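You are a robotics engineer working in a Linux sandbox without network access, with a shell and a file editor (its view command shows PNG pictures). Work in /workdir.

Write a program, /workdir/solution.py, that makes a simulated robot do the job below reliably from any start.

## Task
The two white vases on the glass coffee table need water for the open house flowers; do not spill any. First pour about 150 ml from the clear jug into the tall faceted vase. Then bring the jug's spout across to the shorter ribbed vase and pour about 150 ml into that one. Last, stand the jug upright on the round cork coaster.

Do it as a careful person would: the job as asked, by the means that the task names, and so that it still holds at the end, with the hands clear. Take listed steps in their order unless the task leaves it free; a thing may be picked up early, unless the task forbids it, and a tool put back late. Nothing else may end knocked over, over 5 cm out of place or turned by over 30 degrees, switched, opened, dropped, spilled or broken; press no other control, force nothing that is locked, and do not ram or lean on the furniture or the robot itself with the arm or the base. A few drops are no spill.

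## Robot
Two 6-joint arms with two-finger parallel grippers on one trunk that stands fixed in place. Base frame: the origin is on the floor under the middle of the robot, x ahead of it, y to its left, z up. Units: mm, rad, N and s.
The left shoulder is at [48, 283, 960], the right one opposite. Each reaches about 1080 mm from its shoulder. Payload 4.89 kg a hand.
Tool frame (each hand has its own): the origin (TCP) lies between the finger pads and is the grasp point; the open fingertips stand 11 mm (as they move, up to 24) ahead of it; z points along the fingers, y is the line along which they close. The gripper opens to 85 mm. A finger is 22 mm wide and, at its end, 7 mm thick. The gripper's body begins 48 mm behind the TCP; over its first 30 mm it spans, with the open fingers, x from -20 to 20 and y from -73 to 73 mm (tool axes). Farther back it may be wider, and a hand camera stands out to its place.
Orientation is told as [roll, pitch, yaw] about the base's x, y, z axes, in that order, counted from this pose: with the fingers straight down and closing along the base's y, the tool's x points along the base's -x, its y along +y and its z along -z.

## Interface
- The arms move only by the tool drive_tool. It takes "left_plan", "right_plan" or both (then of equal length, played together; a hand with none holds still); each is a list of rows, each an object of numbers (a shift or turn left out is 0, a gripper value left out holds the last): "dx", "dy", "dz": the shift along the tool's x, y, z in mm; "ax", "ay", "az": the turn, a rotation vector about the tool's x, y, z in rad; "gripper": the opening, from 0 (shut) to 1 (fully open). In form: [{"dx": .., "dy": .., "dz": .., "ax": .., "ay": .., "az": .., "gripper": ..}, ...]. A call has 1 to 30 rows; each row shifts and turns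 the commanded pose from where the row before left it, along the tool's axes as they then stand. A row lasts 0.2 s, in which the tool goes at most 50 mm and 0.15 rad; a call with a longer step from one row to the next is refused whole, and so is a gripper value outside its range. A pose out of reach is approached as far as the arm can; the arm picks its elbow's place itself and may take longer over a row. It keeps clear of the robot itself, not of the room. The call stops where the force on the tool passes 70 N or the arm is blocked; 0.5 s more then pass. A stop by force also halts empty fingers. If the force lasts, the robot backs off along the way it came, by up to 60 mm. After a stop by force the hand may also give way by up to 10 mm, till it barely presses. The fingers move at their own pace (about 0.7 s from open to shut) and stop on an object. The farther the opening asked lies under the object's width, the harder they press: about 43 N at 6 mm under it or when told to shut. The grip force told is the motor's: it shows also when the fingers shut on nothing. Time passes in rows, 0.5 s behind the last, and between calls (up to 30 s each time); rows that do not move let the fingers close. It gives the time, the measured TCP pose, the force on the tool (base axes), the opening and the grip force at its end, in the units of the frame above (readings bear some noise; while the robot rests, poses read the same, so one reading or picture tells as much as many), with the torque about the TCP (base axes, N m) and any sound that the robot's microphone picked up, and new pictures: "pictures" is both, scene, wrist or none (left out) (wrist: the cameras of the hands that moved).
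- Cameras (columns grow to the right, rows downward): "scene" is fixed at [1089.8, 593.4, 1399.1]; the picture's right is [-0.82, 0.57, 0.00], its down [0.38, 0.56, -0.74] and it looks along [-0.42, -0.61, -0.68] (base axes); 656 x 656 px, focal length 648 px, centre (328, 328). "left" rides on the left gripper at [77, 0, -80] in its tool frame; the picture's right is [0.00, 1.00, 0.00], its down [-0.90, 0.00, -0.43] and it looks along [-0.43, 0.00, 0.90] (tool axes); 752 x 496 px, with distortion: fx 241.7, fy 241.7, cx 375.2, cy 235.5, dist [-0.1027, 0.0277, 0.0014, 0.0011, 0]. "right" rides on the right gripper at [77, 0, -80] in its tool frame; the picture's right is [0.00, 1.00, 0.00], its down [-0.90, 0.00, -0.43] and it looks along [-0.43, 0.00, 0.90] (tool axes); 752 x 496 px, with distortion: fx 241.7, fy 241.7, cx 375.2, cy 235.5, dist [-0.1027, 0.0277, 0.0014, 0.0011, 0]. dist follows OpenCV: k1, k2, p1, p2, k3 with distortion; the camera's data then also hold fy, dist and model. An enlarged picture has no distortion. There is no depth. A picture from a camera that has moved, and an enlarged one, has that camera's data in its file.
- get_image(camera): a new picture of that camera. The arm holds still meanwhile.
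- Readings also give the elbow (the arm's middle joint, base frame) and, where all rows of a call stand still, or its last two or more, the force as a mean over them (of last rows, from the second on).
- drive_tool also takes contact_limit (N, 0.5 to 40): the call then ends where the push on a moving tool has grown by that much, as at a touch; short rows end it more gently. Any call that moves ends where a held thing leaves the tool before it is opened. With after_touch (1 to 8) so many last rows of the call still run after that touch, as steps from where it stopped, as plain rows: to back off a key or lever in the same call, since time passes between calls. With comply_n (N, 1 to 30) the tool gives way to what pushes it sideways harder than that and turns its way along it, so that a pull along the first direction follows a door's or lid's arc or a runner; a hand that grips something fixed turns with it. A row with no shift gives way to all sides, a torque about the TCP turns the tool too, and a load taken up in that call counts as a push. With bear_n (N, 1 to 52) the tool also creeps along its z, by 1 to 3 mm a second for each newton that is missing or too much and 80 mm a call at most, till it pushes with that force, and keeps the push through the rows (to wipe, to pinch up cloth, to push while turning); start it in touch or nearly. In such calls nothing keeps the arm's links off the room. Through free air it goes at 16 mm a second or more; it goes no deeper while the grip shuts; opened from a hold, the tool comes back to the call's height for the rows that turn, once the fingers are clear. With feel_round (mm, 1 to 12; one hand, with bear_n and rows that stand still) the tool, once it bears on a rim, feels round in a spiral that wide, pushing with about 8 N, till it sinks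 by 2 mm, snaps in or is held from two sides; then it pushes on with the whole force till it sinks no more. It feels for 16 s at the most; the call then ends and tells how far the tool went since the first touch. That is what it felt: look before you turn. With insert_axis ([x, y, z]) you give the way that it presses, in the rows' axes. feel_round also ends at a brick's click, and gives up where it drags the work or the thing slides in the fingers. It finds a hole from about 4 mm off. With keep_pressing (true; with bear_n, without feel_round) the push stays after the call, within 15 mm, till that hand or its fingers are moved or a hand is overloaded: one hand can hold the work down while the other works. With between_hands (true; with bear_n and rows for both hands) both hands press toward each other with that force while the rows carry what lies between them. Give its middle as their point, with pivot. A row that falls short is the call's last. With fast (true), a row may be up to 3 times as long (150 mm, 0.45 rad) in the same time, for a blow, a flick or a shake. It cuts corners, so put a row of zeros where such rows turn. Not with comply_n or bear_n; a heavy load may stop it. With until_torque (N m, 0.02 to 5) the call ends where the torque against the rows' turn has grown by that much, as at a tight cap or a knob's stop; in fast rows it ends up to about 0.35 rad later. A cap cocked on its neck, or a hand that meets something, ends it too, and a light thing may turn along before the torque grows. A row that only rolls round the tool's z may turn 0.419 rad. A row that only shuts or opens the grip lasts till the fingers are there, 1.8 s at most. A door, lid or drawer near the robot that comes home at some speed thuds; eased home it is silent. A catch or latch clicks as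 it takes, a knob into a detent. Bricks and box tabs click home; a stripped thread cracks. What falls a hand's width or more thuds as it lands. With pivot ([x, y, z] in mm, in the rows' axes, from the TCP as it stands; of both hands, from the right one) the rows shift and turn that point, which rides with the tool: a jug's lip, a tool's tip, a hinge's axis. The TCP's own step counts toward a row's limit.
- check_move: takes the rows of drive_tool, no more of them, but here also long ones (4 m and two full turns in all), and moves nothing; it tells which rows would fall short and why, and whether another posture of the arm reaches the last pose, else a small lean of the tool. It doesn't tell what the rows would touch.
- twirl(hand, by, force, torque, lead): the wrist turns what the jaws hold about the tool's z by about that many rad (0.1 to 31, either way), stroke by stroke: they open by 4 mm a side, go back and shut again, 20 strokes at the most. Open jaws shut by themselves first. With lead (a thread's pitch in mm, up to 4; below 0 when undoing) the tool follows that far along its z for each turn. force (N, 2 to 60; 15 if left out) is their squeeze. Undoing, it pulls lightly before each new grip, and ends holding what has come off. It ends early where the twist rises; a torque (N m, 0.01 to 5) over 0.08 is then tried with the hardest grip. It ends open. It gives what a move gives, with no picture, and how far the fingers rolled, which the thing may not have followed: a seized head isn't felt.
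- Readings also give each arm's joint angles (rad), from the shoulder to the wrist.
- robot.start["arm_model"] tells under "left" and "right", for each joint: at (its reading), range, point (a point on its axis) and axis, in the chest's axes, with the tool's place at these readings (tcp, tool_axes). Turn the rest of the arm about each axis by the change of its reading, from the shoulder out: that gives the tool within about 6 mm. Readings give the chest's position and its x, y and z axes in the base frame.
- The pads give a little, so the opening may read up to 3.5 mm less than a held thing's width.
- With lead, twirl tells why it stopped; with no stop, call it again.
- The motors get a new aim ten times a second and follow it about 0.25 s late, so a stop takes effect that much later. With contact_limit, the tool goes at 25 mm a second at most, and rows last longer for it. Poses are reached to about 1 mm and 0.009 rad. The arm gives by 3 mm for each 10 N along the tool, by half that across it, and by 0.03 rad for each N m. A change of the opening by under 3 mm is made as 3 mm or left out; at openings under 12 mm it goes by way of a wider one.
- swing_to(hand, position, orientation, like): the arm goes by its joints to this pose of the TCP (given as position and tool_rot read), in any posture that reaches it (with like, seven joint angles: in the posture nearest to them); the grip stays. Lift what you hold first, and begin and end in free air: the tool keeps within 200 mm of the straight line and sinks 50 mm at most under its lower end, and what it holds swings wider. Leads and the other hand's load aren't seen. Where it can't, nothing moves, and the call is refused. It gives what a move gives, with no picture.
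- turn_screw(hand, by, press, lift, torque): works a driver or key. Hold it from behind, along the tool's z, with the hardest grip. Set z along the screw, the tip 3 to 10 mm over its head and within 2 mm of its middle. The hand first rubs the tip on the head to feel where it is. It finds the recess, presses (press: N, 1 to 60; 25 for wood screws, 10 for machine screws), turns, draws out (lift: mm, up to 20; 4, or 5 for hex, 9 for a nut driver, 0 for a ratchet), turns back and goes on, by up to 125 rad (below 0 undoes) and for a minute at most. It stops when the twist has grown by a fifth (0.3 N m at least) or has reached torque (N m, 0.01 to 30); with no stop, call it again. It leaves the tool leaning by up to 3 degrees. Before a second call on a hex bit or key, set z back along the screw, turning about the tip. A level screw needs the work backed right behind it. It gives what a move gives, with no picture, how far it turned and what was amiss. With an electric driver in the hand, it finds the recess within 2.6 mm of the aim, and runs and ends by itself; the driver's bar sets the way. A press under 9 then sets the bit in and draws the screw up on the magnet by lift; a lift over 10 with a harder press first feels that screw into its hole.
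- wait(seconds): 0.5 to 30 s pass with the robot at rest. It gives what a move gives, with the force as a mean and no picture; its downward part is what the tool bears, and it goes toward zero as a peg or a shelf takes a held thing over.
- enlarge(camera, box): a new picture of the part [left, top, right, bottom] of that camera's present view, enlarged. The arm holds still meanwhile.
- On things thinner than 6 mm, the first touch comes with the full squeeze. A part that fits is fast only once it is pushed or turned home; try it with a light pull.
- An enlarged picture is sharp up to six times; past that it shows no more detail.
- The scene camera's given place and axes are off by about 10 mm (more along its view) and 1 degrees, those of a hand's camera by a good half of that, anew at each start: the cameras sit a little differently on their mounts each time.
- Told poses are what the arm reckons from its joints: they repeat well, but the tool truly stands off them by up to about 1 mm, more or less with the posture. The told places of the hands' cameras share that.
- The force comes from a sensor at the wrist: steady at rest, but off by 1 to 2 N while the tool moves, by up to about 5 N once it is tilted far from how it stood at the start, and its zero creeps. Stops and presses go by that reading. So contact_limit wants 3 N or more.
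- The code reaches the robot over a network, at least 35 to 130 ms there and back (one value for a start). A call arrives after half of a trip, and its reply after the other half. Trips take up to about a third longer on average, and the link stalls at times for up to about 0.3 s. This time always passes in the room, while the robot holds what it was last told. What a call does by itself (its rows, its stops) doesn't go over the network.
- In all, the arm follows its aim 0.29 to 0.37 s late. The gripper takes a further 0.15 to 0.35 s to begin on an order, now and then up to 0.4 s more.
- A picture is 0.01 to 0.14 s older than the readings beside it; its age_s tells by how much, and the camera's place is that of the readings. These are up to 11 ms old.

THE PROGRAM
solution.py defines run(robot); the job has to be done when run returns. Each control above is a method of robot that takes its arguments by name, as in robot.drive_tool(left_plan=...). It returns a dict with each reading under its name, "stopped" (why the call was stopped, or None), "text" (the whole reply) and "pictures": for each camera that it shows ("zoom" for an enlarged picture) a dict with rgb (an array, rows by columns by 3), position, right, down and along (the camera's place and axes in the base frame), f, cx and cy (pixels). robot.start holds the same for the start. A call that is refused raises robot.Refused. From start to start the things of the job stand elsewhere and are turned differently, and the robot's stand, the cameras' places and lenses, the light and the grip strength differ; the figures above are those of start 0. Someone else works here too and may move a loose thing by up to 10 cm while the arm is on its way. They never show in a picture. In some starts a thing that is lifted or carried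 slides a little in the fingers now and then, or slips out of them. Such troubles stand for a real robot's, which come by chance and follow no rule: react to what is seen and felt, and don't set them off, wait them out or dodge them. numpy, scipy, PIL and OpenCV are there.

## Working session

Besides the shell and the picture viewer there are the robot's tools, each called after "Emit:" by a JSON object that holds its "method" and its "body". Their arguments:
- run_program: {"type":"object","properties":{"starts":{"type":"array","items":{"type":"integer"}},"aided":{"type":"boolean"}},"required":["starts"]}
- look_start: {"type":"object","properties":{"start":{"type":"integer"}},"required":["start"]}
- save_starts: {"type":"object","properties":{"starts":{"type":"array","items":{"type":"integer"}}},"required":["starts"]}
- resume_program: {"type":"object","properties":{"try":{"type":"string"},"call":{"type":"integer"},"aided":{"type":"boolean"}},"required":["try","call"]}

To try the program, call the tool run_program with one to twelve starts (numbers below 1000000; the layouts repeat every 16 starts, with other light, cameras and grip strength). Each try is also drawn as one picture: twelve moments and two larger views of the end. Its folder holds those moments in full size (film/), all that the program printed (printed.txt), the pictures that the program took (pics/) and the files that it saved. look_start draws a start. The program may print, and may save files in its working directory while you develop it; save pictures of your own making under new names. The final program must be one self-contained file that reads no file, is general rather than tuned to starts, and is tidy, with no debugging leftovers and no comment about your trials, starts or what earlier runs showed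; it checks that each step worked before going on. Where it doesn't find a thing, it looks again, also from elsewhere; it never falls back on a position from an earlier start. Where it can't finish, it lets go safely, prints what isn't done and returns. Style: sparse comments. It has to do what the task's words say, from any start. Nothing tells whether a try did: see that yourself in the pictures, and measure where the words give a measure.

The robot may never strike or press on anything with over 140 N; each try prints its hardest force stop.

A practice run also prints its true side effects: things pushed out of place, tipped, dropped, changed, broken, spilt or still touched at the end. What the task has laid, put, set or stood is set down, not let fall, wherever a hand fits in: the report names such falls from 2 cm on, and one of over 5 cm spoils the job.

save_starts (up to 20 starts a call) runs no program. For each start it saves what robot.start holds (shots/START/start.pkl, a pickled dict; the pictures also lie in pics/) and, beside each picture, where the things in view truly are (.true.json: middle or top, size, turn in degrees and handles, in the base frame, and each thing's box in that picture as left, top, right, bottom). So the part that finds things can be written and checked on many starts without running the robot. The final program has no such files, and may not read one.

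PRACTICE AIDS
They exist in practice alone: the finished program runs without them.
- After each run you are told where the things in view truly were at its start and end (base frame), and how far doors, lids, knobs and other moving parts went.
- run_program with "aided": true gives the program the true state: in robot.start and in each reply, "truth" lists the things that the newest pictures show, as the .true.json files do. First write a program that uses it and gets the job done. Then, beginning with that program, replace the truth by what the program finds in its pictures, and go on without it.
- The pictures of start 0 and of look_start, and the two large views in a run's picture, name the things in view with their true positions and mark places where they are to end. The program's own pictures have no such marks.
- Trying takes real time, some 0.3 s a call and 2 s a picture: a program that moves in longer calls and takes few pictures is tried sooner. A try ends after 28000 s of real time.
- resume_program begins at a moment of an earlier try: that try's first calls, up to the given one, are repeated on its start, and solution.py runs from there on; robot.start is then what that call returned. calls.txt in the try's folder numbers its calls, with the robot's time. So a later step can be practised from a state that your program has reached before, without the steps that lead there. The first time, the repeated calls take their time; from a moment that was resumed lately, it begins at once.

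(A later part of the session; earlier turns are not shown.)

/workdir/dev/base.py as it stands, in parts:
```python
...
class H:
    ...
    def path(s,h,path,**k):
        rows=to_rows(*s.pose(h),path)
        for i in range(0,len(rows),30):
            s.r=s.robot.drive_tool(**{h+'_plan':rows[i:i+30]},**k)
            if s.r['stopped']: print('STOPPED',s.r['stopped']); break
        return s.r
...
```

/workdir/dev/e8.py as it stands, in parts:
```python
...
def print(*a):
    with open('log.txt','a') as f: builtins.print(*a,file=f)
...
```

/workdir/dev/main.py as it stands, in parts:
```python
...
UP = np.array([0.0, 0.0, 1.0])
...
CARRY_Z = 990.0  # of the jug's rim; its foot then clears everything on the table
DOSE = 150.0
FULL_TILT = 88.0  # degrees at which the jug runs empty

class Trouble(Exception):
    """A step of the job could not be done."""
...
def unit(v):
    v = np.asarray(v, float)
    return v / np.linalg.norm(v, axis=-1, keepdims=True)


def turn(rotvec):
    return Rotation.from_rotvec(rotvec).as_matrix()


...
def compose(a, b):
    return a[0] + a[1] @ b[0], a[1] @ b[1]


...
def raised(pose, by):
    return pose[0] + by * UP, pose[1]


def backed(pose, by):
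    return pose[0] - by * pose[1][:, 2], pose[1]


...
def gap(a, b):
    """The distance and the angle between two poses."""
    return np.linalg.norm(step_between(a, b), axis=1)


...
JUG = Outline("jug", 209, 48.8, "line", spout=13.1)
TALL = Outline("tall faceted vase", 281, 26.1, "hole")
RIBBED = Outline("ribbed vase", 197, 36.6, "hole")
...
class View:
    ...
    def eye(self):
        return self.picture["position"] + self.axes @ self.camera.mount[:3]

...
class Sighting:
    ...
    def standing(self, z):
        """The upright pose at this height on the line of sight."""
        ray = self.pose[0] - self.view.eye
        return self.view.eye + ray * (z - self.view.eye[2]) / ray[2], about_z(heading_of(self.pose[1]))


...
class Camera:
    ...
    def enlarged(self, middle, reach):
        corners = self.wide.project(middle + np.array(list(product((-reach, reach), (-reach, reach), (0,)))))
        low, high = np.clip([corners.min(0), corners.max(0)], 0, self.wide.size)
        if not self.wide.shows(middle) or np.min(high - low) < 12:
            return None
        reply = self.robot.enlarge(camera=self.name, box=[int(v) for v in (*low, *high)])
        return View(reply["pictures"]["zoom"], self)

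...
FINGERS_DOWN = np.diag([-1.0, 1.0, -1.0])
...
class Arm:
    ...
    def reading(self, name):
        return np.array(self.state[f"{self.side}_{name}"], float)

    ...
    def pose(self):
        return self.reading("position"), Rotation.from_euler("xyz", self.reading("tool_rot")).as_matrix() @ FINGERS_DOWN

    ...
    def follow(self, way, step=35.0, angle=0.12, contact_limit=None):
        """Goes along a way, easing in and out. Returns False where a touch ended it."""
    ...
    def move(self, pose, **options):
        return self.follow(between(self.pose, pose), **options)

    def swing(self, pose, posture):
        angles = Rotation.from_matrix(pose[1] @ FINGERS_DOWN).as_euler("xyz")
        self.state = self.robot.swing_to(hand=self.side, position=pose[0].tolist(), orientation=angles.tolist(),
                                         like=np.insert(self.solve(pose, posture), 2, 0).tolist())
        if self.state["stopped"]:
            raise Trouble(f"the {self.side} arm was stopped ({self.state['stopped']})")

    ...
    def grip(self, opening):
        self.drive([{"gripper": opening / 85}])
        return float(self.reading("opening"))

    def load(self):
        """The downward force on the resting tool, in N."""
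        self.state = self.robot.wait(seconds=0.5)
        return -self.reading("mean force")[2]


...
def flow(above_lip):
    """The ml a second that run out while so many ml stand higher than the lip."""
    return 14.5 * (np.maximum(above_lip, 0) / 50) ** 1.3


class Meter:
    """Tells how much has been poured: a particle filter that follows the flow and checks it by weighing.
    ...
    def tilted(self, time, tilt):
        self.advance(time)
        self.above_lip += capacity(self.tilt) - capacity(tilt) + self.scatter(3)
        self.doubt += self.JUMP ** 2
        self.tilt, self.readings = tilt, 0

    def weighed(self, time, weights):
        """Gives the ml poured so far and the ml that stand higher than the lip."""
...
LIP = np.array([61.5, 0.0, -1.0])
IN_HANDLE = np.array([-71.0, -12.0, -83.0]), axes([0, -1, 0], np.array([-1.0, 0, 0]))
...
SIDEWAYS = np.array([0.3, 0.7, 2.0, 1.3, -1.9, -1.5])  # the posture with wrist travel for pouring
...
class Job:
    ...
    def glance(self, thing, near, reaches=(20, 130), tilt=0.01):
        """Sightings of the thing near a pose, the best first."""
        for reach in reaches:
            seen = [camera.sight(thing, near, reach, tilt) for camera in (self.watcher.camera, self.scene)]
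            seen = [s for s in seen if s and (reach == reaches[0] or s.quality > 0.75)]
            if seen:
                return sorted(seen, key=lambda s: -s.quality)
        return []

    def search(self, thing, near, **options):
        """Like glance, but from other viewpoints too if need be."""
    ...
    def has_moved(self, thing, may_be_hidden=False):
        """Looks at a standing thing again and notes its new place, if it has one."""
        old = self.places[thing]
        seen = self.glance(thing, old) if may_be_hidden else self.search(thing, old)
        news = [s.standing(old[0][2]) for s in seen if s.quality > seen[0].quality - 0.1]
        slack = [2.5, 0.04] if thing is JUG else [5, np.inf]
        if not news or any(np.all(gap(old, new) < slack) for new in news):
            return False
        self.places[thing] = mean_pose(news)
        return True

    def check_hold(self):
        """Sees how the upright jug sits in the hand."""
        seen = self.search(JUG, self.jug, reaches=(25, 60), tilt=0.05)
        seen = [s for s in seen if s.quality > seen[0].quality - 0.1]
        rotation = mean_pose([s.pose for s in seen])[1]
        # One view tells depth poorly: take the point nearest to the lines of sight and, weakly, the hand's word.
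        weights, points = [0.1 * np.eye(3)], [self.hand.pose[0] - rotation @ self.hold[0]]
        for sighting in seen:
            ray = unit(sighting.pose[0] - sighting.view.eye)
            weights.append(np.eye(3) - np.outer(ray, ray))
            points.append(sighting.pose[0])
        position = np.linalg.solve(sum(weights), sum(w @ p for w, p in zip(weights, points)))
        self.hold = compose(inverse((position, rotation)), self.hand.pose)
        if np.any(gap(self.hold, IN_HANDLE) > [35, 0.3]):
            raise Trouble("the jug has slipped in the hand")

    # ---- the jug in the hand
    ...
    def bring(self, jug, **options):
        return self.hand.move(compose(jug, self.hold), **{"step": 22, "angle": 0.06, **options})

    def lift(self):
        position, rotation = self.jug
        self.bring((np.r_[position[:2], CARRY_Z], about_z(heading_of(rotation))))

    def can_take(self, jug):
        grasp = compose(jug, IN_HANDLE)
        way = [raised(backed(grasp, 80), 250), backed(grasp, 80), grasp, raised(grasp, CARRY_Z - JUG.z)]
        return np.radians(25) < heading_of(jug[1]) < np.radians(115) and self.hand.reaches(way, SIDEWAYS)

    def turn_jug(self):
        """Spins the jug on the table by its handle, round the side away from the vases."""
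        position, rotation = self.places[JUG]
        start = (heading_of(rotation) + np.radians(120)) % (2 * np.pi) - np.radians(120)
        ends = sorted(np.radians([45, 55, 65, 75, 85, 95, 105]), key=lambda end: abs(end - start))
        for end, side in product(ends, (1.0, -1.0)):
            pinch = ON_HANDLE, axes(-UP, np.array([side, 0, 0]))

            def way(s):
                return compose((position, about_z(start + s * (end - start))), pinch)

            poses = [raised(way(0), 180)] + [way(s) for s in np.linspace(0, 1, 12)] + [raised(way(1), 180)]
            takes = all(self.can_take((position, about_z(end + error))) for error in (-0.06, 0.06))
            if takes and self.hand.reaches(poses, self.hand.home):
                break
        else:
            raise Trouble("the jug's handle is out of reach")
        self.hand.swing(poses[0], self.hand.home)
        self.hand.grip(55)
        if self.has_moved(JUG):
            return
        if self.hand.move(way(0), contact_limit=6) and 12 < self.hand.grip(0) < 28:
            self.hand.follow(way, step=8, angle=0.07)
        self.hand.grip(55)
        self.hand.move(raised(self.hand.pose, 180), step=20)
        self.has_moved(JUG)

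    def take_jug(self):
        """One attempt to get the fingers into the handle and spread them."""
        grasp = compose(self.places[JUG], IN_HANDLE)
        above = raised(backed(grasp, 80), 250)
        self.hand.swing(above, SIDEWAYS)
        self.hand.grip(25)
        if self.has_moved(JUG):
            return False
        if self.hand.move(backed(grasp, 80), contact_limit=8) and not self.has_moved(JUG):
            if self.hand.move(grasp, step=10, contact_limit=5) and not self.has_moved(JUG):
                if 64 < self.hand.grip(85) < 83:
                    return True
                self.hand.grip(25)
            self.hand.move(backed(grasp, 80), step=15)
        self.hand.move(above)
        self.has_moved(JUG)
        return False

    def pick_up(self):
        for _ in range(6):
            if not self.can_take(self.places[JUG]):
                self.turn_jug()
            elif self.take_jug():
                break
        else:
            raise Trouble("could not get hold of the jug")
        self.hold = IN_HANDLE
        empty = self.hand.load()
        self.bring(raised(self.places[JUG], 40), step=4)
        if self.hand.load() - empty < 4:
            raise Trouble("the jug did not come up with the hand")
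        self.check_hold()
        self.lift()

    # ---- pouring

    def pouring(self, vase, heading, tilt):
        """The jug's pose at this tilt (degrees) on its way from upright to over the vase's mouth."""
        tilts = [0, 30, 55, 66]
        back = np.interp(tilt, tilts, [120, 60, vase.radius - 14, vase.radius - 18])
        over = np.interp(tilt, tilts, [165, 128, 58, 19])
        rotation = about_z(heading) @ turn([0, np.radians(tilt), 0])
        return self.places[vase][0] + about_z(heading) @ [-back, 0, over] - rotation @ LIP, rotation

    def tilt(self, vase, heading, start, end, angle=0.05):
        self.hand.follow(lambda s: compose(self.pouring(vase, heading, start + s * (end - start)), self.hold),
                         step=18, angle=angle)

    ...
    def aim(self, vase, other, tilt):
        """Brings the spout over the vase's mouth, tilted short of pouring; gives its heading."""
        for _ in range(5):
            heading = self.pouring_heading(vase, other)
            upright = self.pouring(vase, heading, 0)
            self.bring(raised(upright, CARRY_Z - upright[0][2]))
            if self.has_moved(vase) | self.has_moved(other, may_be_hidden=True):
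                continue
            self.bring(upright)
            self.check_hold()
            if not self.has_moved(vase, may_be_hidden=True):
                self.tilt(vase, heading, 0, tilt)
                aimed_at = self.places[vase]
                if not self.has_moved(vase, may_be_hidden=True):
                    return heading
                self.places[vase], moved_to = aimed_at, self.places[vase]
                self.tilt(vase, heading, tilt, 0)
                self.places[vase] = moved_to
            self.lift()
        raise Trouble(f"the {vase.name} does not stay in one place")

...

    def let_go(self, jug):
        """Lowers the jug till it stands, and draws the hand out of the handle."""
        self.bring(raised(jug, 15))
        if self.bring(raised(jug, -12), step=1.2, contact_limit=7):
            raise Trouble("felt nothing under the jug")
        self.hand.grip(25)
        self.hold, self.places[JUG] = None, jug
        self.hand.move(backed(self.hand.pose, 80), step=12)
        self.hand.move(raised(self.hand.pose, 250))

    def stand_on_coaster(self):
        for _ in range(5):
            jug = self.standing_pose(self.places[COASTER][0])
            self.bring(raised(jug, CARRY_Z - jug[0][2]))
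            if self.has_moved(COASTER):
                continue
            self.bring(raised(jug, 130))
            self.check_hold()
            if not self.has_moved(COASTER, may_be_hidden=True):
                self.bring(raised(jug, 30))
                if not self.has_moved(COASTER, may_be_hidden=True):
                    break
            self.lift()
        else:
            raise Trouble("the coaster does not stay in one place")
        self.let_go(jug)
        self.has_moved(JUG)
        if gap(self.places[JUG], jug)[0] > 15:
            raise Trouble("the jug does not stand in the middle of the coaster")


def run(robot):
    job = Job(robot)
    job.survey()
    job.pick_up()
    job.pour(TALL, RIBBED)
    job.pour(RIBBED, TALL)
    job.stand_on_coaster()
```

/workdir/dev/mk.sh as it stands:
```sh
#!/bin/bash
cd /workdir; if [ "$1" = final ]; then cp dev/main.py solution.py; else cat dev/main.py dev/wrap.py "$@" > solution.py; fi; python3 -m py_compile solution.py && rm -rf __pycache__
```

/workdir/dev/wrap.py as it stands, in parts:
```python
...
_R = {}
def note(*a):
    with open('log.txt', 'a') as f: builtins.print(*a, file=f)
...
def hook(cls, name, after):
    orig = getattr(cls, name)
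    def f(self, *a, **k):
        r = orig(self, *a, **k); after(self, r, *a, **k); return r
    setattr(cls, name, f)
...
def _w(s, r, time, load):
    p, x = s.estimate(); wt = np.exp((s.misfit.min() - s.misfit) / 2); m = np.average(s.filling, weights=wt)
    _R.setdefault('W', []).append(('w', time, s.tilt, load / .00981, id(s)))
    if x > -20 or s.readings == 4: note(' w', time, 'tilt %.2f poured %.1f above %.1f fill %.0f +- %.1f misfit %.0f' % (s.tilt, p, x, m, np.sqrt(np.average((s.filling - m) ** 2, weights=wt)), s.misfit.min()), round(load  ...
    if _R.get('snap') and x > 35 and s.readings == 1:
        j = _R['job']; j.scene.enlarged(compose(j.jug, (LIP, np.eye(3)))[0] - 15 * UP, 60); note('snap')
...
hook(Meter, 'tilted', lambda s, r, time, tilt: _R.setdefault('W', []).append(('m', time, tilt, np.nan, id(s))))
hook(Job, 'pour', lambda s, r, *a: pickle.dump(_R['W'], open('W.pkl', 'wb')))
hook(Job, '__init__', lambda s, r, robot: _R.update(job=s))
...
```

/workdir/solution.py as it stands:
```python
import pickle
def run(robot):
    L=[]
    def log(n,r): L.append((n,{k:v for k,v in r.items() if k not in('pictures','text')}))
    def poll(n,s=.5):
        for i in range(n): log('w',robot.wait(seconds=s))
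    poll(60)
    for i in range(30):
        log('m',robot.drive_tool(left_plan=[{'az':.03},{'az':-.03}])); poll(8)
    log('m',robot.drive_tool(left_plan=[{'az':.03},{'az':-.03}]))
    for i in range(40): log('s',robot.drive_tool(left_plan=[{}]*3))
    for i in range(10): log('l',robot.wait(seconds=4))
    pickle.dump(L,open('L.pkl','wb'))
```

View /workdir/runs/016_start35/film.png

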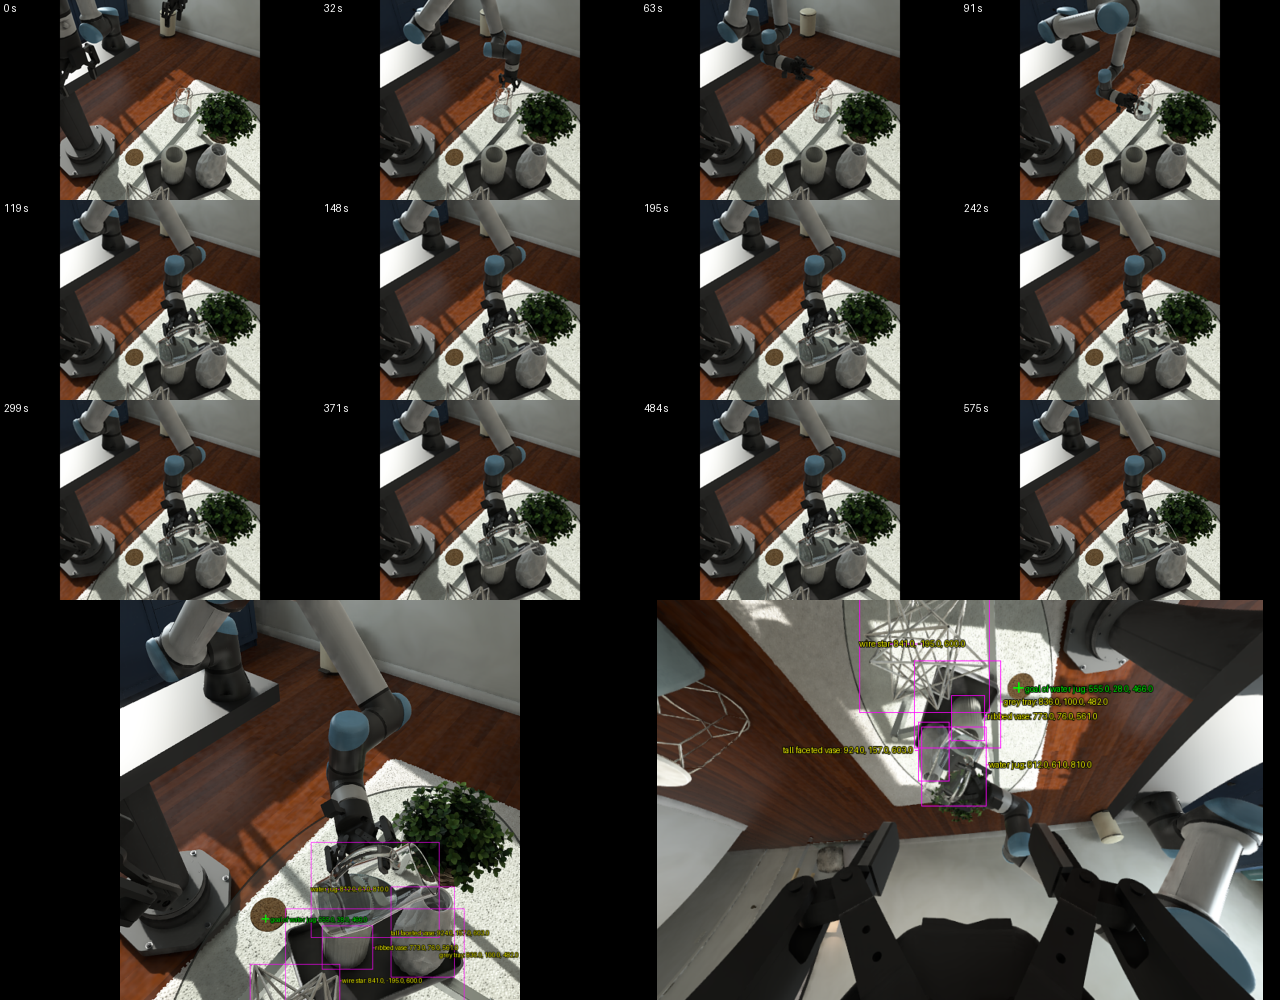

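```bash
cd /workdir && python3 - <<'E'
s=open('dev/main.py').read()
def rep(a,b):
    global s
    assert s.count(a)==1,(s.count(a),a)
    s=s.replace(a,b)
rep('''            if seen:
                return seen
        raise Trouble(f"lost sight of the {thing.name}")
''','''            if seen:
                break
        return seen
''')
rep('''        news = [s.standing(old[0][2]) for s in seen if s.quality > seen[0].quality - 0.1]
''','''        if not seen and not may_be_hidden:
            raise Trouble(f"lost sight of the {thing.name}")
        news = [s.standing(old[0][2]) for s in seen]
''')
rep('''        """Sightings of the thing near a pose, the best first."""''','''        """The best sightings of the thing near a pose."""''')
rep('''                return sorted(seen, key=lambda s: -s.quality)
''','''                return [s for s in seen if s.quality > max(other.quality for other in seen) - 0.1]
''')
rep('''    def check_hold(self):
        """Sees how the upright jug sits in the hand."""
        seen = self.search(JUG, self.jug, reaches=(25, 60), tilt=0.05)
        seen = [s for s in seen if s.quality > seen[0].quality - 0.1]
''','''    def check_hold(self):
        """Sees how the upright jug sits in the hand, and tells whether that is fit for pouring."""
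        seen = self.search(JUG, self.jug, reaches=(25, 60), tilt=0.05)
        if not seen:
            return False
''')
rep('''        if np.any(gap(self.hold, IN_HANDLE) > [35, 0.3]):
            raise Trouble("the jug has slipped in the hand")
''','''        return np.all(gap(self.hold, IN_HANDLE) < [20, 0.17])
''')
rep('''            self.hand.follow(way, step=8, angle=0.07)
        self.hand.grip(55)
        self.hand.move(raised(self.hand.pose, 180), step=20)
        self.has_moved(JUG)
''','''            self.hand.follow(way, step=8, angle=0.07, contact_limit=30)
        self.withdraw()
        self.has_moved(JUG)
''')
a=s.index('    def take_jug(self):'); b=s.index('    # ---- pouring')
s=s[:a]+'''    def take_jug(self):
        """One attempt to spread the fingers inside the handle and raise the jug a little."""
        grasp = compose(self.places[JUG], IN_HANDLE)
        self.hand.swing(raised(backed(grasp, 80), 250), SIDEWAYS)
        self.hand.grip(25)
        if self.has_moved(JUG):
            return False
        if not self.hand.move(backed(grasp, 80), contact_limit=8) or self.has_moved(JUG):
            self.hand.move(raised(backed(grasp, 80), 250))
        else:
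            inside = self.hand.move(grasp, step=10, contact_limit=5) and not self.has_moved(JUG)
            if inside and 64 < self.hand.grip(85) < 83 and self.comes_up(grasp):
                return True
            self.withdraw()
        self.has_moved(JUG)
        return False

    def comes_up(self, grasp):
        empty = self.hand.load()
        if self.hand.move(raised(grasp, 40), step=4, contact_limit=35) and self.hand.load() - empty > 4:
            self.hold = IN_HANDLE
            return True
        self.hand.move(grasp, step=4, contact_limit=10)
        return False

    def pick_up(self):
        for _ in range(6):
            if not self.can_take(self.places[JUG]):
                self.turn_jug()
            elif self.take_jug():
                if self.check_hold():
                    self.lift()
                    return
                self.let_go(self.places[JUG])
        raise Trouble("could not get hold of the jug")

'''+s[b:]
rep('''            self.check_hold()
            if not self.has_moved(vase, may_be_hidden=True):
                self.tilt(vase, heading, 0, tilt)''','''            if not self.check_hold():
                self.put_back()
                self.pick_up()
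            elif not self.has_moved(vase, may_be_hidden=True):
                self.tilt(vase, heading, 0, tilt)''')
rep('''        raise Trouble(f"the {vase.name} does not stay in one place")''','''        raise Trouble(f"could not get the spout over the {vase.name}")''')
a=s.index('    def let_go(self, jug):'); b=s.index('    def stand_on_coaster(self):')
s=s[:a]+'''    def withdraw(self):
        """Frees the fingers from the handle, whether they pinch it or are spread in it, and goes up."""
        self.hand.grip(35)
        self.hold = None
        if self.hand.pose[0][2] < CLEAR_Z:
            self.hand.move(backed(self.hand.pose, 80), step=12)
            position, rotation = self.hand.pose
            self.hand.move((np.r_[position[:2], CLEAR_Z], rotation))

    def let_go(self, jug):
        """Lowers the jug till it stands, takes the hand away and looks where the jug is."""
        if self.bring(raised(jug, 12), contact_limit=10) and self.bring(raised(jug, -12), step=1.2, contact_limit=7):
            raise Trouble("felt nothing under the jug")
        self.places[JUG] = jug
        self.withdraw()
        self.has_moved(JUG)

    def put_back(self):
        jug = self.places[JUG]
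        self.lift()
        self.bring(raised(jug, CARRY_Z - jug[0][2]))
        self.bring(raised(jug, 80))
        self.let_go(jug)

'''+s[b:]
a=s.index('        self.let_go(jug)\n        self.has_moved(JUG)\n        if gap')
s=s[:a]+'''        self.let_go(jug)
        if gap(self.places[JUG], jug)[0] > 15:
            raise Trouble("the jug does not stand in the middle of the coaster")

    def give_up(self):
        if self.hold is None:
            self.withdraw()
            return
        if self.jug_tilt > 20:
            self.bring(compose(raised(self.jug, 70), (np.zeros(3), turn([0, -0.3, 0]))))
        self.put_back()


def run(robot):
    job = Job(robot)
    steps = [("find the things on the table", job.survey),
             ("pick up the jug", job.pick_up),
             (f"pour into the {TALL.name}", lambda: job.pour(TALL, RIBBED)),
             (f"pour into the {RIBBED.name}", lambda: job.pour(RIBBED, TALL)),
             ("stand the jug on the coaster", job.stand_on_coaster)]
    try:
        while steps:
            steps[0][1]()
            steps.pop(0)
        print("The jug stands on the coaster.")
    except (Trouble, robot.Refused) as trouble:
        print(f"Stopped: {trouble}. Not done: {'; '.join(name for name, _ in steps)}.")
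        try:
            job.give_up()
        except (Trouble, robot.Refused) as trouble:
            print(f"Could not let go and get clear: {trouble}.")
'''
rep('''DOSE = 150.0
''','''CLEAR_Z = 840.0  # of the empty hand
DOSE = 150.0
''')
open('dev/main.py','w').write(s)

w=open('dev/wrap.py').read()
a=w.index('def _w('); b=w.index("hook(Job, 'pour',")
w=w[:a]+'''def _w(s, r, time, weights):
    j = _R['job']
    _R.setdefault('W', []).append(('w', time, s.tilt, weights, id(s), {k: v for k, v in j.hand.state.items() if k.startswith('left')}, j.hold))
    if r[1] > -20 or s.readings == 4: note(' w', time, 'tilt %.2f poured %.1f +- %.1f above %.1f' % (s.tilt, r[0], s.poured.std(), r[1]), weights.round(), j.hand.reading('opening'))
    if _R.get('snap') and r[1] > 35 and s.readings == 1:
        j.scene.enlarged(compose(j.jug, (LIP, np.eye(3)))[0] - 15 * UP, 60); note('snap')
hook(Meter, 'weighed', _w)
hook(Meter, 'tilted', lambda s, r, time, tilt: _R.setdefault('W', []).append(('m', time, tilt, np.nan, id(s), None, None)))
hook(Job, 'give_up', lambda s, r: note('GAVE UP'))
'''+w[b:]
open('dev/wrap.py','w').write(w)
open('dev/virt.py','w').write('''

# one of the two pours goes beside the tray, so that the spill report gives the true amount
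_pour = Job.pour; _moved = Job.has_moved
def pour(self, vase, other):
    which = (TALL, RIBBED)[int(_R['robot'].start['left_position'][0] * 10) % 3 == 0]
    if vase is not which: return _pour(self, vase, other)
    real = self.places[vase]; print('VIRTUAL', vase.name)
    self.places[vase] = (np.array([700., 400, 760]), np.eye(3))
    Job.has_moved = lambda *a, **k: False
    try: _pour(self, vase, other)
    finally: Job.has_moved = _moved; self.places[vase] = real
Job.pour = pour
''')
E
dev/mk.sh dev/virt.py; grep -n "600\|virt\|places\[" dev/e9.py dev/e8.py runs/013_start34/solution.py | tail -8; tail -25 runs/013_start34/solution.py
```

```text
runs/013_start34/solution.py:649:                aimed_at = self.places[vase]
runs/013_start34/solution.py:652:                self.places[vase], moved_to = aimed_at, self.places[vase]
runs/013_start34/solution.py:654:                self.places[vase] = moved_to
runs/013_start34/solution.py:701:        self.hold, self.places[JUG] = None, jug
runs/013_start34/solution.py:707:            jug = self.standing_pose(self.places[COASTER][0])
runs/013_start34/solution.py:722:        if gap(self.places[JUG], jug)[0] > 15:
runs/013_start34/solution.py:767:hook(Job, 'has_moved', lambda s, r, o, **k: r and note('MOVED', o.name, fmt(s.places[o])))
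runs/013_start34/solution.py:787:    job.places[TALL] = (np.array([800., 130, 800]), np.eye(3)); h = np.radians(45); v = TALL
    return f
hook(Meter, 'resume', _m('res')); hook(Meter, 'update', _m('  upd'))
hook(Job, '__init__', lambda s, r, robot: _R.update(job=s))
_run = run
def run(robot):
    _R['robot'] = robot
    try: _run(robot)
    except Exception:
        note(traceback.format_exc()); print(traceback.format_exc()[-400:])

def _run(robot):
    job = Job(robot); job.survey(); job.pick_up()
    job.places[TALL] = (np.array([800., 130, 800]), np.eye(3)); h = np.radians(45); v = TALL
    up = job.pouring(v, h, 0); job.bring(raised(up, CARRY_Z - up[0][2])); job.bring(up); job.check_hold()
    job.tilt(v, h, 0, 55); tilt = 55.; L = []
    def rec(kind):
        J = job.jug; s = job.hand.state
        L.append((kind, s['time_s'], np.degrees(np.arccos(J[1][2, 2])), -s['left_mean force'][2] / .00981 if kind == 'w' else np.nan, s['left_opening']))
    rng = np.random.default_rng(int(robot.start['left_position'][0] * 10)); t1 = 62 + rng.uniform(0, 2)
    while t1 < 83:
        job.tilt(v, h, tilt, t1); tilt = t1; rec('m')
        for i in range(18): job.hand.load(); rec('w')
        t1 += rng.uniform(1.5, 4.5)
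    job.tilt(v, h, tilt, tilt - 8, angle=.1); rec('m'); job.tilt(v, h, tilt - 8, 0); job.check_hold()
    pickle.dump(L, open('L.pkl', 'wb'))
```

Emit:
{"method": "run_program", "body": {"starts": [44,45,46,47,48,49], "aided": true}}

```text
start 44: the program ran to its end; ended at 244 s after 189 calls; force stops 0; side effects: spilled 155 ml or g; something was spilt; picture: runs/017_start44/film.png
truly, at the start (base frame, mm): water jug middle [727.0, 206.0, 565.0], turned -90.0 degrees; tall faceted vase middle [1014.0, 187.0, 603.0], turned -90.0 degrees; ribbed vase middle [919.0, 76.0, 561.0], turned -90.0 degrees; coaster top [707.0, -69.0, 466.0], turned 3.0 degrees
truly, at the end (base frame, mm): water jug middle [694.0, -88.0, 571.0], turned -126.0 degrees; tall faceted vase middle [1014.0, 187.0, 603.0], turned -90.0 degrees; ribbed vase middle [919.0, 76.0, 561.0], turned -90.0 degrees; coaster top [707.0, -69.0, 466.0], turned 2.0 degrees; coaster middle [707.0, -69.0, 463.0], turned 2.0 degrees
truly, parts that move: boxwood sprigs turns from -10 (shut) to 10 (open) degrees: 0 at the start, 0 to 0.1 on the way, 0.1 at the end
VIRTUAL tall faceted vase
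Poured about 149 ml into the tall faceted vase.
Poured about 149 ml into the ribbed vase.
The jug stands on the coaster.

start 45: the program ran to its end; ended at 264 s after 195 calls; force stops 0; side effects: spilled 157 ml or g; something was spilt; picture: runs/017_start45/film.png
truly, at the start (base frame, mm): water jug middle [752.0, 391.0, 565.0], turned -106.0 degrees; tall faceted vase middle [1017.0, 138.0, 603.0], turned -90.0 degrees; ribbed vase middle [922.0, 27.0, 561.0], turned -90.0 degrees; coaster top [709.0, -57.0, 466.0], turned 3.0 degrees
truly, at the end (base frame, mm): water jug middle [697.0, -75.0, 571.0], turned -126.0 degrees; tall faceted vase middle [1017.0, 138.0, 603.0], turned -90.0 degrees; ribbed vase middle [922.0, 27.0, 561.0], turned -90.0 degrees; coaster top [709.0, -57.0, 466.0], turned 3.0 degrees; coaster middle [709.0, -57.0, 463.0], turned 3.0 degrees
truly, parts that move: boxwood sprigs turns from -10 (shut) to 10 (open) degrees: 0 at the start, 0 to 0.1 on the way, 0.1 at the end
VIRTUAL tall faceted vase
Poured about 151 ml into the tall faceted vase.
Poured about 151 ml into the ribbed vase.
The jug stands on the coaster.

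start 46: the program ran to its end; ended at 278 s after 197 calls; force stops 0; side effects: spilled 154 ml or g; something was spilt; picture: runs/017_start46/film.png
truly, at the start (base frame, mm): water jug middle [734.0, 156.0, 565.0], turned -90.0 degrees; tall faceted vase middle [1021.0, 137.0, 603.0], turned -90.0 degrees; ribbed vase middle [926.0, 26.0, 561.0], turned -90.0 degrees; coaster top [703.0, -7.0, 466.0], turned -108.0 degrees
truly, at the end (base frame, mm): water jug middle [691.0, -26.0, 571.0], turned -125.0 degrees; tall faceted vase middle [1021.0, 137.0, 603.0], turned -90.0 degrees; ribbed vase middle [926.0, 26.0, 561.0], turned -90.0 degrees; coaster top [703.0, -7.0, 466.0], turned -108.0 degrees; coaster middle [703.0, -7.0, 463.0], turned -108.0 degrees
truly, parts that move: boxwood sprigs turns from -10 (shut) to 10 (open) degrees: 0 at the start, 0 to 0.1 on the way, 0.1 at the end
VIRTUAL tall faceted vase
Poured about 151 ml into the tall faceted vase.
Poured about 149 ml into the ribbed vase.
The jug stands on the coaster.

start 47: the program ran to its end; ended at 271 s after 193 calls; force stops 0; side effects: spilled 156 ml or g; something was spilt; picture: runs/017_start47/film.png
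truly, at the start (base frame, mm): water jug middle [639.0, 256.0, 565.0], turned -90.0 degrees; tall faceted vase middle [937.0, 264.0, 603.0], turned 176.0 degrees; ribbed vase middle [831.0, 126.0, 561.0], turned -90.0 degrees; coaster top [609.0, 60.0, 466.0], turned -90.0 degrees
truly, at the end (base frame, mm): water jug middle [596.0, 42.0, 571.0], turned -126.0 degrees; tall faceted vase middle [937.0, 264.0, 603.0], turned 176.0 degrees; ribbed vase middle [831.0, 126.0, 561.0], turned -90.0 degrees; coaster top [609.0, 61.0, 466.0], turned -90.0 degrees; coaster middle [609.0, 61.0, 463.0], turned -90.0 degrees
truly, parts that move: boxwood sprigs turns from -10 (shut) to 10 (open) degrees: 0 at the start, 0 to 0.2 on the way, 0.2 at the end
VIRTUAL tall faceted vase
Poured about 150 ml into the tall faceted vase.
Poured about 148 ml into the ribbed vase.
The jug stands on the coaster.

start 48: the program ran to its end; ended at 311 s after 215 calls; force stops 0; side effects: spilled 144 ml or g; something was spilt; picture: runs/017_start48/film.png
truly, at the start (base frame, mm): water jug middle [696.0, 327.0, 565.0], turned 97.0 degrees; tall faceted vase middle [1017.0, 91.0, 603.0], turned -90.0 degrees; ribbed vase middle [987.0, -44.0, 561.0], turned -91.0 degrees; coaster top [717.0, 78.0, 466.0], turned 179.0 degrees
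truly, at the end (base frame, mm): water jug middle [704.0, 59.0, 571.0], turned -125.0 degrees; tall faceted vase middle [1017.0, 91.0, 603.0], turned -90.0 degrees; ribbed vase middle [987.0, -44.0, 561.0], turned -91.0 degrees; coaster top [717.0, 78.0, 466.0], turned 179.0 degrees; coaster middle [717.0, 78.0, 463.0], turned 179.0 degrees
truly, parts that move: boxwood sprigs turns from -10 (shut) to 10 (open) degrees: 0 at the start, 0 to 0.2 on the way, 0.2 at the end
Poured about 154 ml into the tall faceted vase.
VIRTUAL ribbed vase
Poured about 148 ml into the ribbed vase.
The jug stands on the coaster.

start 49: the program ran to its end; ended at 256 s after 193 calls; force stops 0; side effects: spilled 146 ml or g; something was spilt; picture: runs/017_start49/film.png
truly, at the start (base frame, mm): water jug middle [756.0, 206.0, 565.0], turned -90.0 degrees; tall faceted vase middle [1043.0, 187.0, 603.0], turned -90.0 degrees; ribbed vase middle [948.0, 76.0, 561.0], turned -90.0 degrees; coaster top [726.0, 10.0, 466.0], turned -90.0 degrees
truly, at the end (base frame, mm): water jug middle [714.0, -8.0, 571.0], turned -126.0 degrees; tall faceted vase middle [1043.0, 187.0, 603.0], turned -90.0 degrees; ribbed vase middle [948.0, 76.0, 561.0], turned -90.0 degrees; coaster top [727.0, 10.0, 466.0], turned -90.0 degrees; coaster middle [727.0, 10.0, 463.0], turned -90.0 degrees
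truly, parts that move: boxwood sprigs turns from -10 (shut) to 10 (open) degrees: 0 at the start, 0 to 0.1 on the way, 0.1 at the end
VIRTUAL tall faceted vase
Poured about 150 ml into the tall faceted vase.
Poured about 146 ml into the ribbed vase.
The jug stands on the coaster.
```

```bash
cd /workdir && cat > dev/t_meter.py <<'E'
import pickle,numpy as np,sys,glob,re
sys.path.insert(0,'dev')
from main import *
np.set_printoptions(precision=1,suppress=True,linewidth=200)
for f in sorted(glob.glob(sys.argv[1]+'/W.pkl')):
    W=pickle.load(open(f,'rb')); ids=[]; pours=[[]]
    for a,b in zip([W[0]]+W,W):
        if b[1]-a[1]>10: pours.append([])
        pours[-1].append(b)
    print(f)
    for P in pours:
        m=Meter(P[0][1]-1.1,P[0][2]); seg=[[]]
        for r in P:
            if r[0]=='m': m.tilted(r[1],r[2]); seg.append([])
            else:
                p,x=m.weighed(r[1],r[3]); seg[-1].append((r[2],p,x,r[3][1]+p+.3*flow(x),r[3][0]+p))
        S=np.array([np.mean(s,0) for s in seg])
        print('  tilt  ',S[:,0]); print('  poured',S[:,1].round(),round(p+1.1*flow(x),1),round(x,1)); print('  zero  ',(S[:,3]-S[0,3]).round())
E
python3 dev/t_meter.py 'runs/017_*'; grep -a "^hold" runs/017_*/log.txt
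```

```text
runs/017_start44/W.pkl
  tilt   [54.2 56.6 58.7 60.1 62.3 63.9 65.8 67.4 69.5 70.6 71.9 72.5]
  poured [  0.   0.   0.   0.   0.   0.   2.   0.  35.  82. 120. 142.] 149.2 26.5
  zero   [ 0. 10.  7.  1.  9.  5. -4. -2. -4. -2. -3. -3.]
  tilt   [64.9 67.2 69.3 71.1 72.7 74.2 75.7]
  poured [  0.   0.   0.   0.  36.  78. 133.] 148.5 10.5
  zero   [  0.  -0.  -5.  -0.  -4.  -3. -13.]
runs/017_start45/W.pkl
  tilt   [54.2 56.8 58.8 60.2 62.1 64.  65.8 67.5 69.5 71.1 72.5 74.  74.8]
  poured [  0.   0.   0.   0.   0.   0.   0.   0.   0.  28.  70. 115. 142.] 150.8 21.7
  zero   [  0.   4.  -2.   2. -13.   3.  -3.   1.  -6.  -4.   2.  -3.  -2.]
  tilt   [66.8 69.6 71.7 73.1 75.1 76.6 77.9 79.4]
  poured [  0.   0.   0.   0.  30.  75. 114. 140.] 150.9 37.4
  zero   [ 0. -5.  0.  0. -2. -1. -2.  5.]
runs/017_start46/W.pkl
  tilt   [54.2 56.9 58.2 59.6 61.9 63.3 65.6 67.  68.9 70.4 72.5 74.5 75.5 77.2]
  poured [  0.   3.   6.   0.   0.   0.   0.   0.   0.   0.  13.  57.  99. 134.] 149.5 23.7
  zero   [  0.  -6. -11. -16.  -8. -16.  -7. -10.  -4.  -2.  -3.  -7. -13. -22.]
  tilt   [69.1 71.8 73.9 75.3 77.4 78.3 80.8]
  poured [  0.   0.   6.   0.  38.  82. 118.] 134.4 36.1
  zero   [ 0. 24.  1. 17. -1. 10. 24.]
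runs/017_start47/W.pkl
  tilt   [53.9 56.7 58.7 60.3 62.1 63.9 65.7 67.7 69.2 71.3 72.2 74.3]
  poured [  0.   0.   3.   0.   0.   0.   0.   2.   0.  44.  86. 132.] 149.3 27.0
  zero   [ 0. 17.  3. 17. 11. 22. 11. 11.  6. 13.  0.  0.]
  tilt   [66.1 68.6 70.6 72.4 74.1 75.9 77.2 78.9]
  poured [  0.   0.   0.   0.  14.  53.  92. 134.] 148.2 17.4
  zero   [ 0.  4.  0.  7.  2.  0. 10.  4.]
runs/017_start48/W.pkl
  tilt   [54.2 56.7 58.4 60.4 62.4 63.9 65.9 67.5 69.1 71.3 72.6 74.5 75.7 76.7]
  poured [  0.   0.   2.   0.   0.   0.   0.   0.   0.   7.  39.  82. 123. 147.] 154.6 28.0
  zero   [  0.   0. -11.   9.   9.   7.  17.  27.  18.  17.  24.  32.  15.  17.]
  tilt   [68.6 71.4 72.8 75.  76.4 78.5 80.  81.4 83.5]
  poured [  0.   0.   0.   1.   0.  30.  70. 105. 134.] 147.9 44.4
  zero   [  0. -10.  -6. -14.  -4. -15.   5.   1.   4.]
runs/017_start49/W.pkl
  tilt   [54.  56.9 58.9 60.2 62.2 64.  65.7 67.7 69.3 71.5 72.1 73.9 75.3]
  poured [  0.   0.   0.   0.   0.   0.   0.   0.   0.  32.  63. 105. 138.] 150.3 41.2
  zero   [ 0. 15. 12. 11. 20. 12. 17. 21. 19. 17. 16. 19. 14.]
  tilt   [67.3 70.  71.6 73.5 75.3 76.7 78.2 79.5]
  poured [  0.   7.   0.   0.  25.  71. 113. 137.] 146.2 34.0
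  zero   [ 0. -6. -9. -9. -7. -7. -8. -4.]
runs/017_start44/log.txt:hold 52.1 [ 1.1 -0.9 -0.8] [ 0.4  1.  -0.6] open 72.7
runs/017_start44/log.txt:hold 64.0 [ 2.5 -0.4 -2.1] [ 0.3  2.  -0.2] open 72.7
runs/017_start44/log.txt:hold 154.9 [-0.3 -0.8 -1. ] [ 0.6  0.7 -1.2] open 73.3
runs/017_start44/log.txt:hold 224.9 [ 0.5 -2.1 -1.2] [ 0.7  1.1 -2. ] open 73.3
runs/017_start45/log.txt:hold 54.7 [ 1.  -0.9 -1.1] [ 0.4  1.4 -1.4] open 72.3
runs/017_start45/log.txt:hold 67.0 [ 1.9 -0.9 -1.9] [ 0.3  1.9 -0.7] open 72.3
runs/017_start45/log.txt:hold 171.0 [-1.8 -2.2 -1.1] [ 0.8  0.6 -1.4] open 72.3
runs/017_start45/log.txt:hold 244.1 [-0.5 -3.1 -2.8] [ 0.3  1.3 -2.1] open 72.3
runs/017_start46/log.txt:hold 57.9 [ 1.3 -1.4 -0.6] [ 0.4  1.4 -1.3] open 75.2
runs/017_start46/log.txt:hold 70.3 [ 1.6 -2.5 -0.6] [ 0.1  2.3 -2.2] open 75.6
runs/017_start46/log.txt:hold 184.9 [-1.3 -2.4 -0.6] [ 0.4  1.  -1.5] open 75.6
runs/017_start46/log.txt:hold 256.2 [-0.5 -2.4 -0.8] [ 0.5  1.3 -1.3] open 76.0
runs/017_start47/log.txt:hold 58.5 [ 0.5 -1.9 -0.1] [ 1.1  1.1 -0.6] open 74.0
runs/017_start47/log.txt:hold 71.0 [ 1.2 -2.7  0.6] [ 0.2  1.8 -0.3] open 74.5
runs/017_start47/log.txt:hold 171.1 [ 0.7 -3.3  0.2] [ 0.6  1.8 -1.6] open 74.8
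runs/017_start47/log.txt:hold 250.1 [ 0.5 -4.2  0.8] [ 0.7  1.1 -1.6] open 75.2
runs/017_start48/log.txt:hold 89.5 [-0.1 -2.4 -0.4] [ 0.2  0.6 -0.4] open 72.4
runs/017_start48/log.txt:hold 104.1 [ 0.9 -2.9 -1. ] [ 0.   1.6 -0.7] open 72.4
runs/017_start48/log.txt:hold 212.4 [ 1.2 -4.9 -1.1] [ 0.5  2.9 -1.9] open 72.4
runs/017_start48/log.txt:hold 291.9 [-0.2 -5.  -0.7] [ 0.5  1.5 -2.5] open 72.4
runs/017_start49/log.txt:hold 53.6 [ 0.7 -0.5 -1.5] [ 0.6  1.2 -0.5] open 72.7
runs/017_start49/log.txt:hold 65.7 [ 1.5  1.3 -3.2] [-0.7  1.8 -0.1] open 73.2
runs/017_start49/log.txt:hold 164.9 [ 2.1 -3.4 -1.2] [ 0.7  1.1 -1. ] open 73.7
runs/017_start49/log.txt:hold 236.1 [ 1.3 -4.7 -1. ] [ 0.8  1.6 -1.3] open 73.7
```

```bash
cd /workdir && cat > dev/t_jump.py <<'E'
import pickle,numpy as np,sys,glob,re
sys.path.insert(0,'dev')
from main import *
np.set_printoptions(precision=2,suppress=True,linewidth=200)
def pours(pat):
    for f in sorted(glob.glob(pat+'/W.pkl')):
        W=pickle.load(open(f,'rb')); ps=[[]]
        for a,b in zip([W[0]]+W,W):
            if b[1]-a[1]>10: ps.append([])
            ps[-1].append(b)
        for i,P in enumerate(ps): yield f,i,P
if __name__=='__main__':
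  X=[];Y=[];A=[]
  for f,i,P in pours(sys.argv[1]):
    seg=[[]]
    for r in P:
        if r[0]=='m': seg.append([]); continue
        s=r[5]; R=Rotation.from_euler('xyz',s['left_tool_rot']).as_matrix()@FINGERS_DOWN; J=R@r[6][1].T; ac=J[:,1]; a=unit(np.cross(UP,ac))
        F=np.array(s['left_mean force']); M=np.array(s['left_wrist_torque'])+np.cross(.141*R[:,2],s['left_force'])
        seg[-1].append([r[3][1],r[3][0],F@a,F@ac,ac[2]*1000,M@ac/.00127,M[2]/.00127,r[2]])
    S=np.array([np.mean(s,0) for s in seg[:-5]]); A.append(S)
    if len(S)>2: Y+=list(S[:,0]-S[:,0].mean()); X+=list(S[:,1:]-S[:,1:].mean(0))
  X=np.array(X);Y=np.array(Y); print(len(Y),Y.std(),X.std(0))
  for cols in([0],[1],[2],[3],[4],[5],[6],[0,3],[0,1,2,3,6],list(range(7))):
    c=np.linalg.lstsq(X[:,cols],Y,rcond=None)[0]; print(cols,c,(Y-X[:,cols]@c).std().round(2))
  for k in range(1,6): print(k,np.sqrt(np.mean(np.concatenate([(S[k:,0]-S[:-k,0])**2 for S in A]))).round(1),np.sqrt(np.mean(np.concatenate([(S[k:,1]-S[:-k,1])**2 for S in A]))).round(1))
E
python3 dev/t_jump.py 'runs/017_*'
```

```text
61 6.745735296068288 [26.31  0.23  0.28  2.29 51.16  5.59  3.94]
[0] [0.04] 6.66
[1] [-9.48] 6.38
[2] [2.48] 6.71
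[3] [-1.] 6.34
[4] [-0.04] 6.4
[5] [-0.24] 6.61
[6] [0.55] 6.39
[0, 3] [ 0.06 -1.13] 6.15
[0, 1, 2, 3, 6] [ 0.06 -5.18  0.77 -0.97  0.42] 5.68
[0, 1, 2, 3, 4, 5, 6] [ 0.06 -5.86  0.29 -0.93 -0.07 -0.13 -0.49] 5.61
1 9.6 44.0
2 8.5 41.7
3 10.4 39.1
4 11.1 39.0
5 14.0 39.1
```

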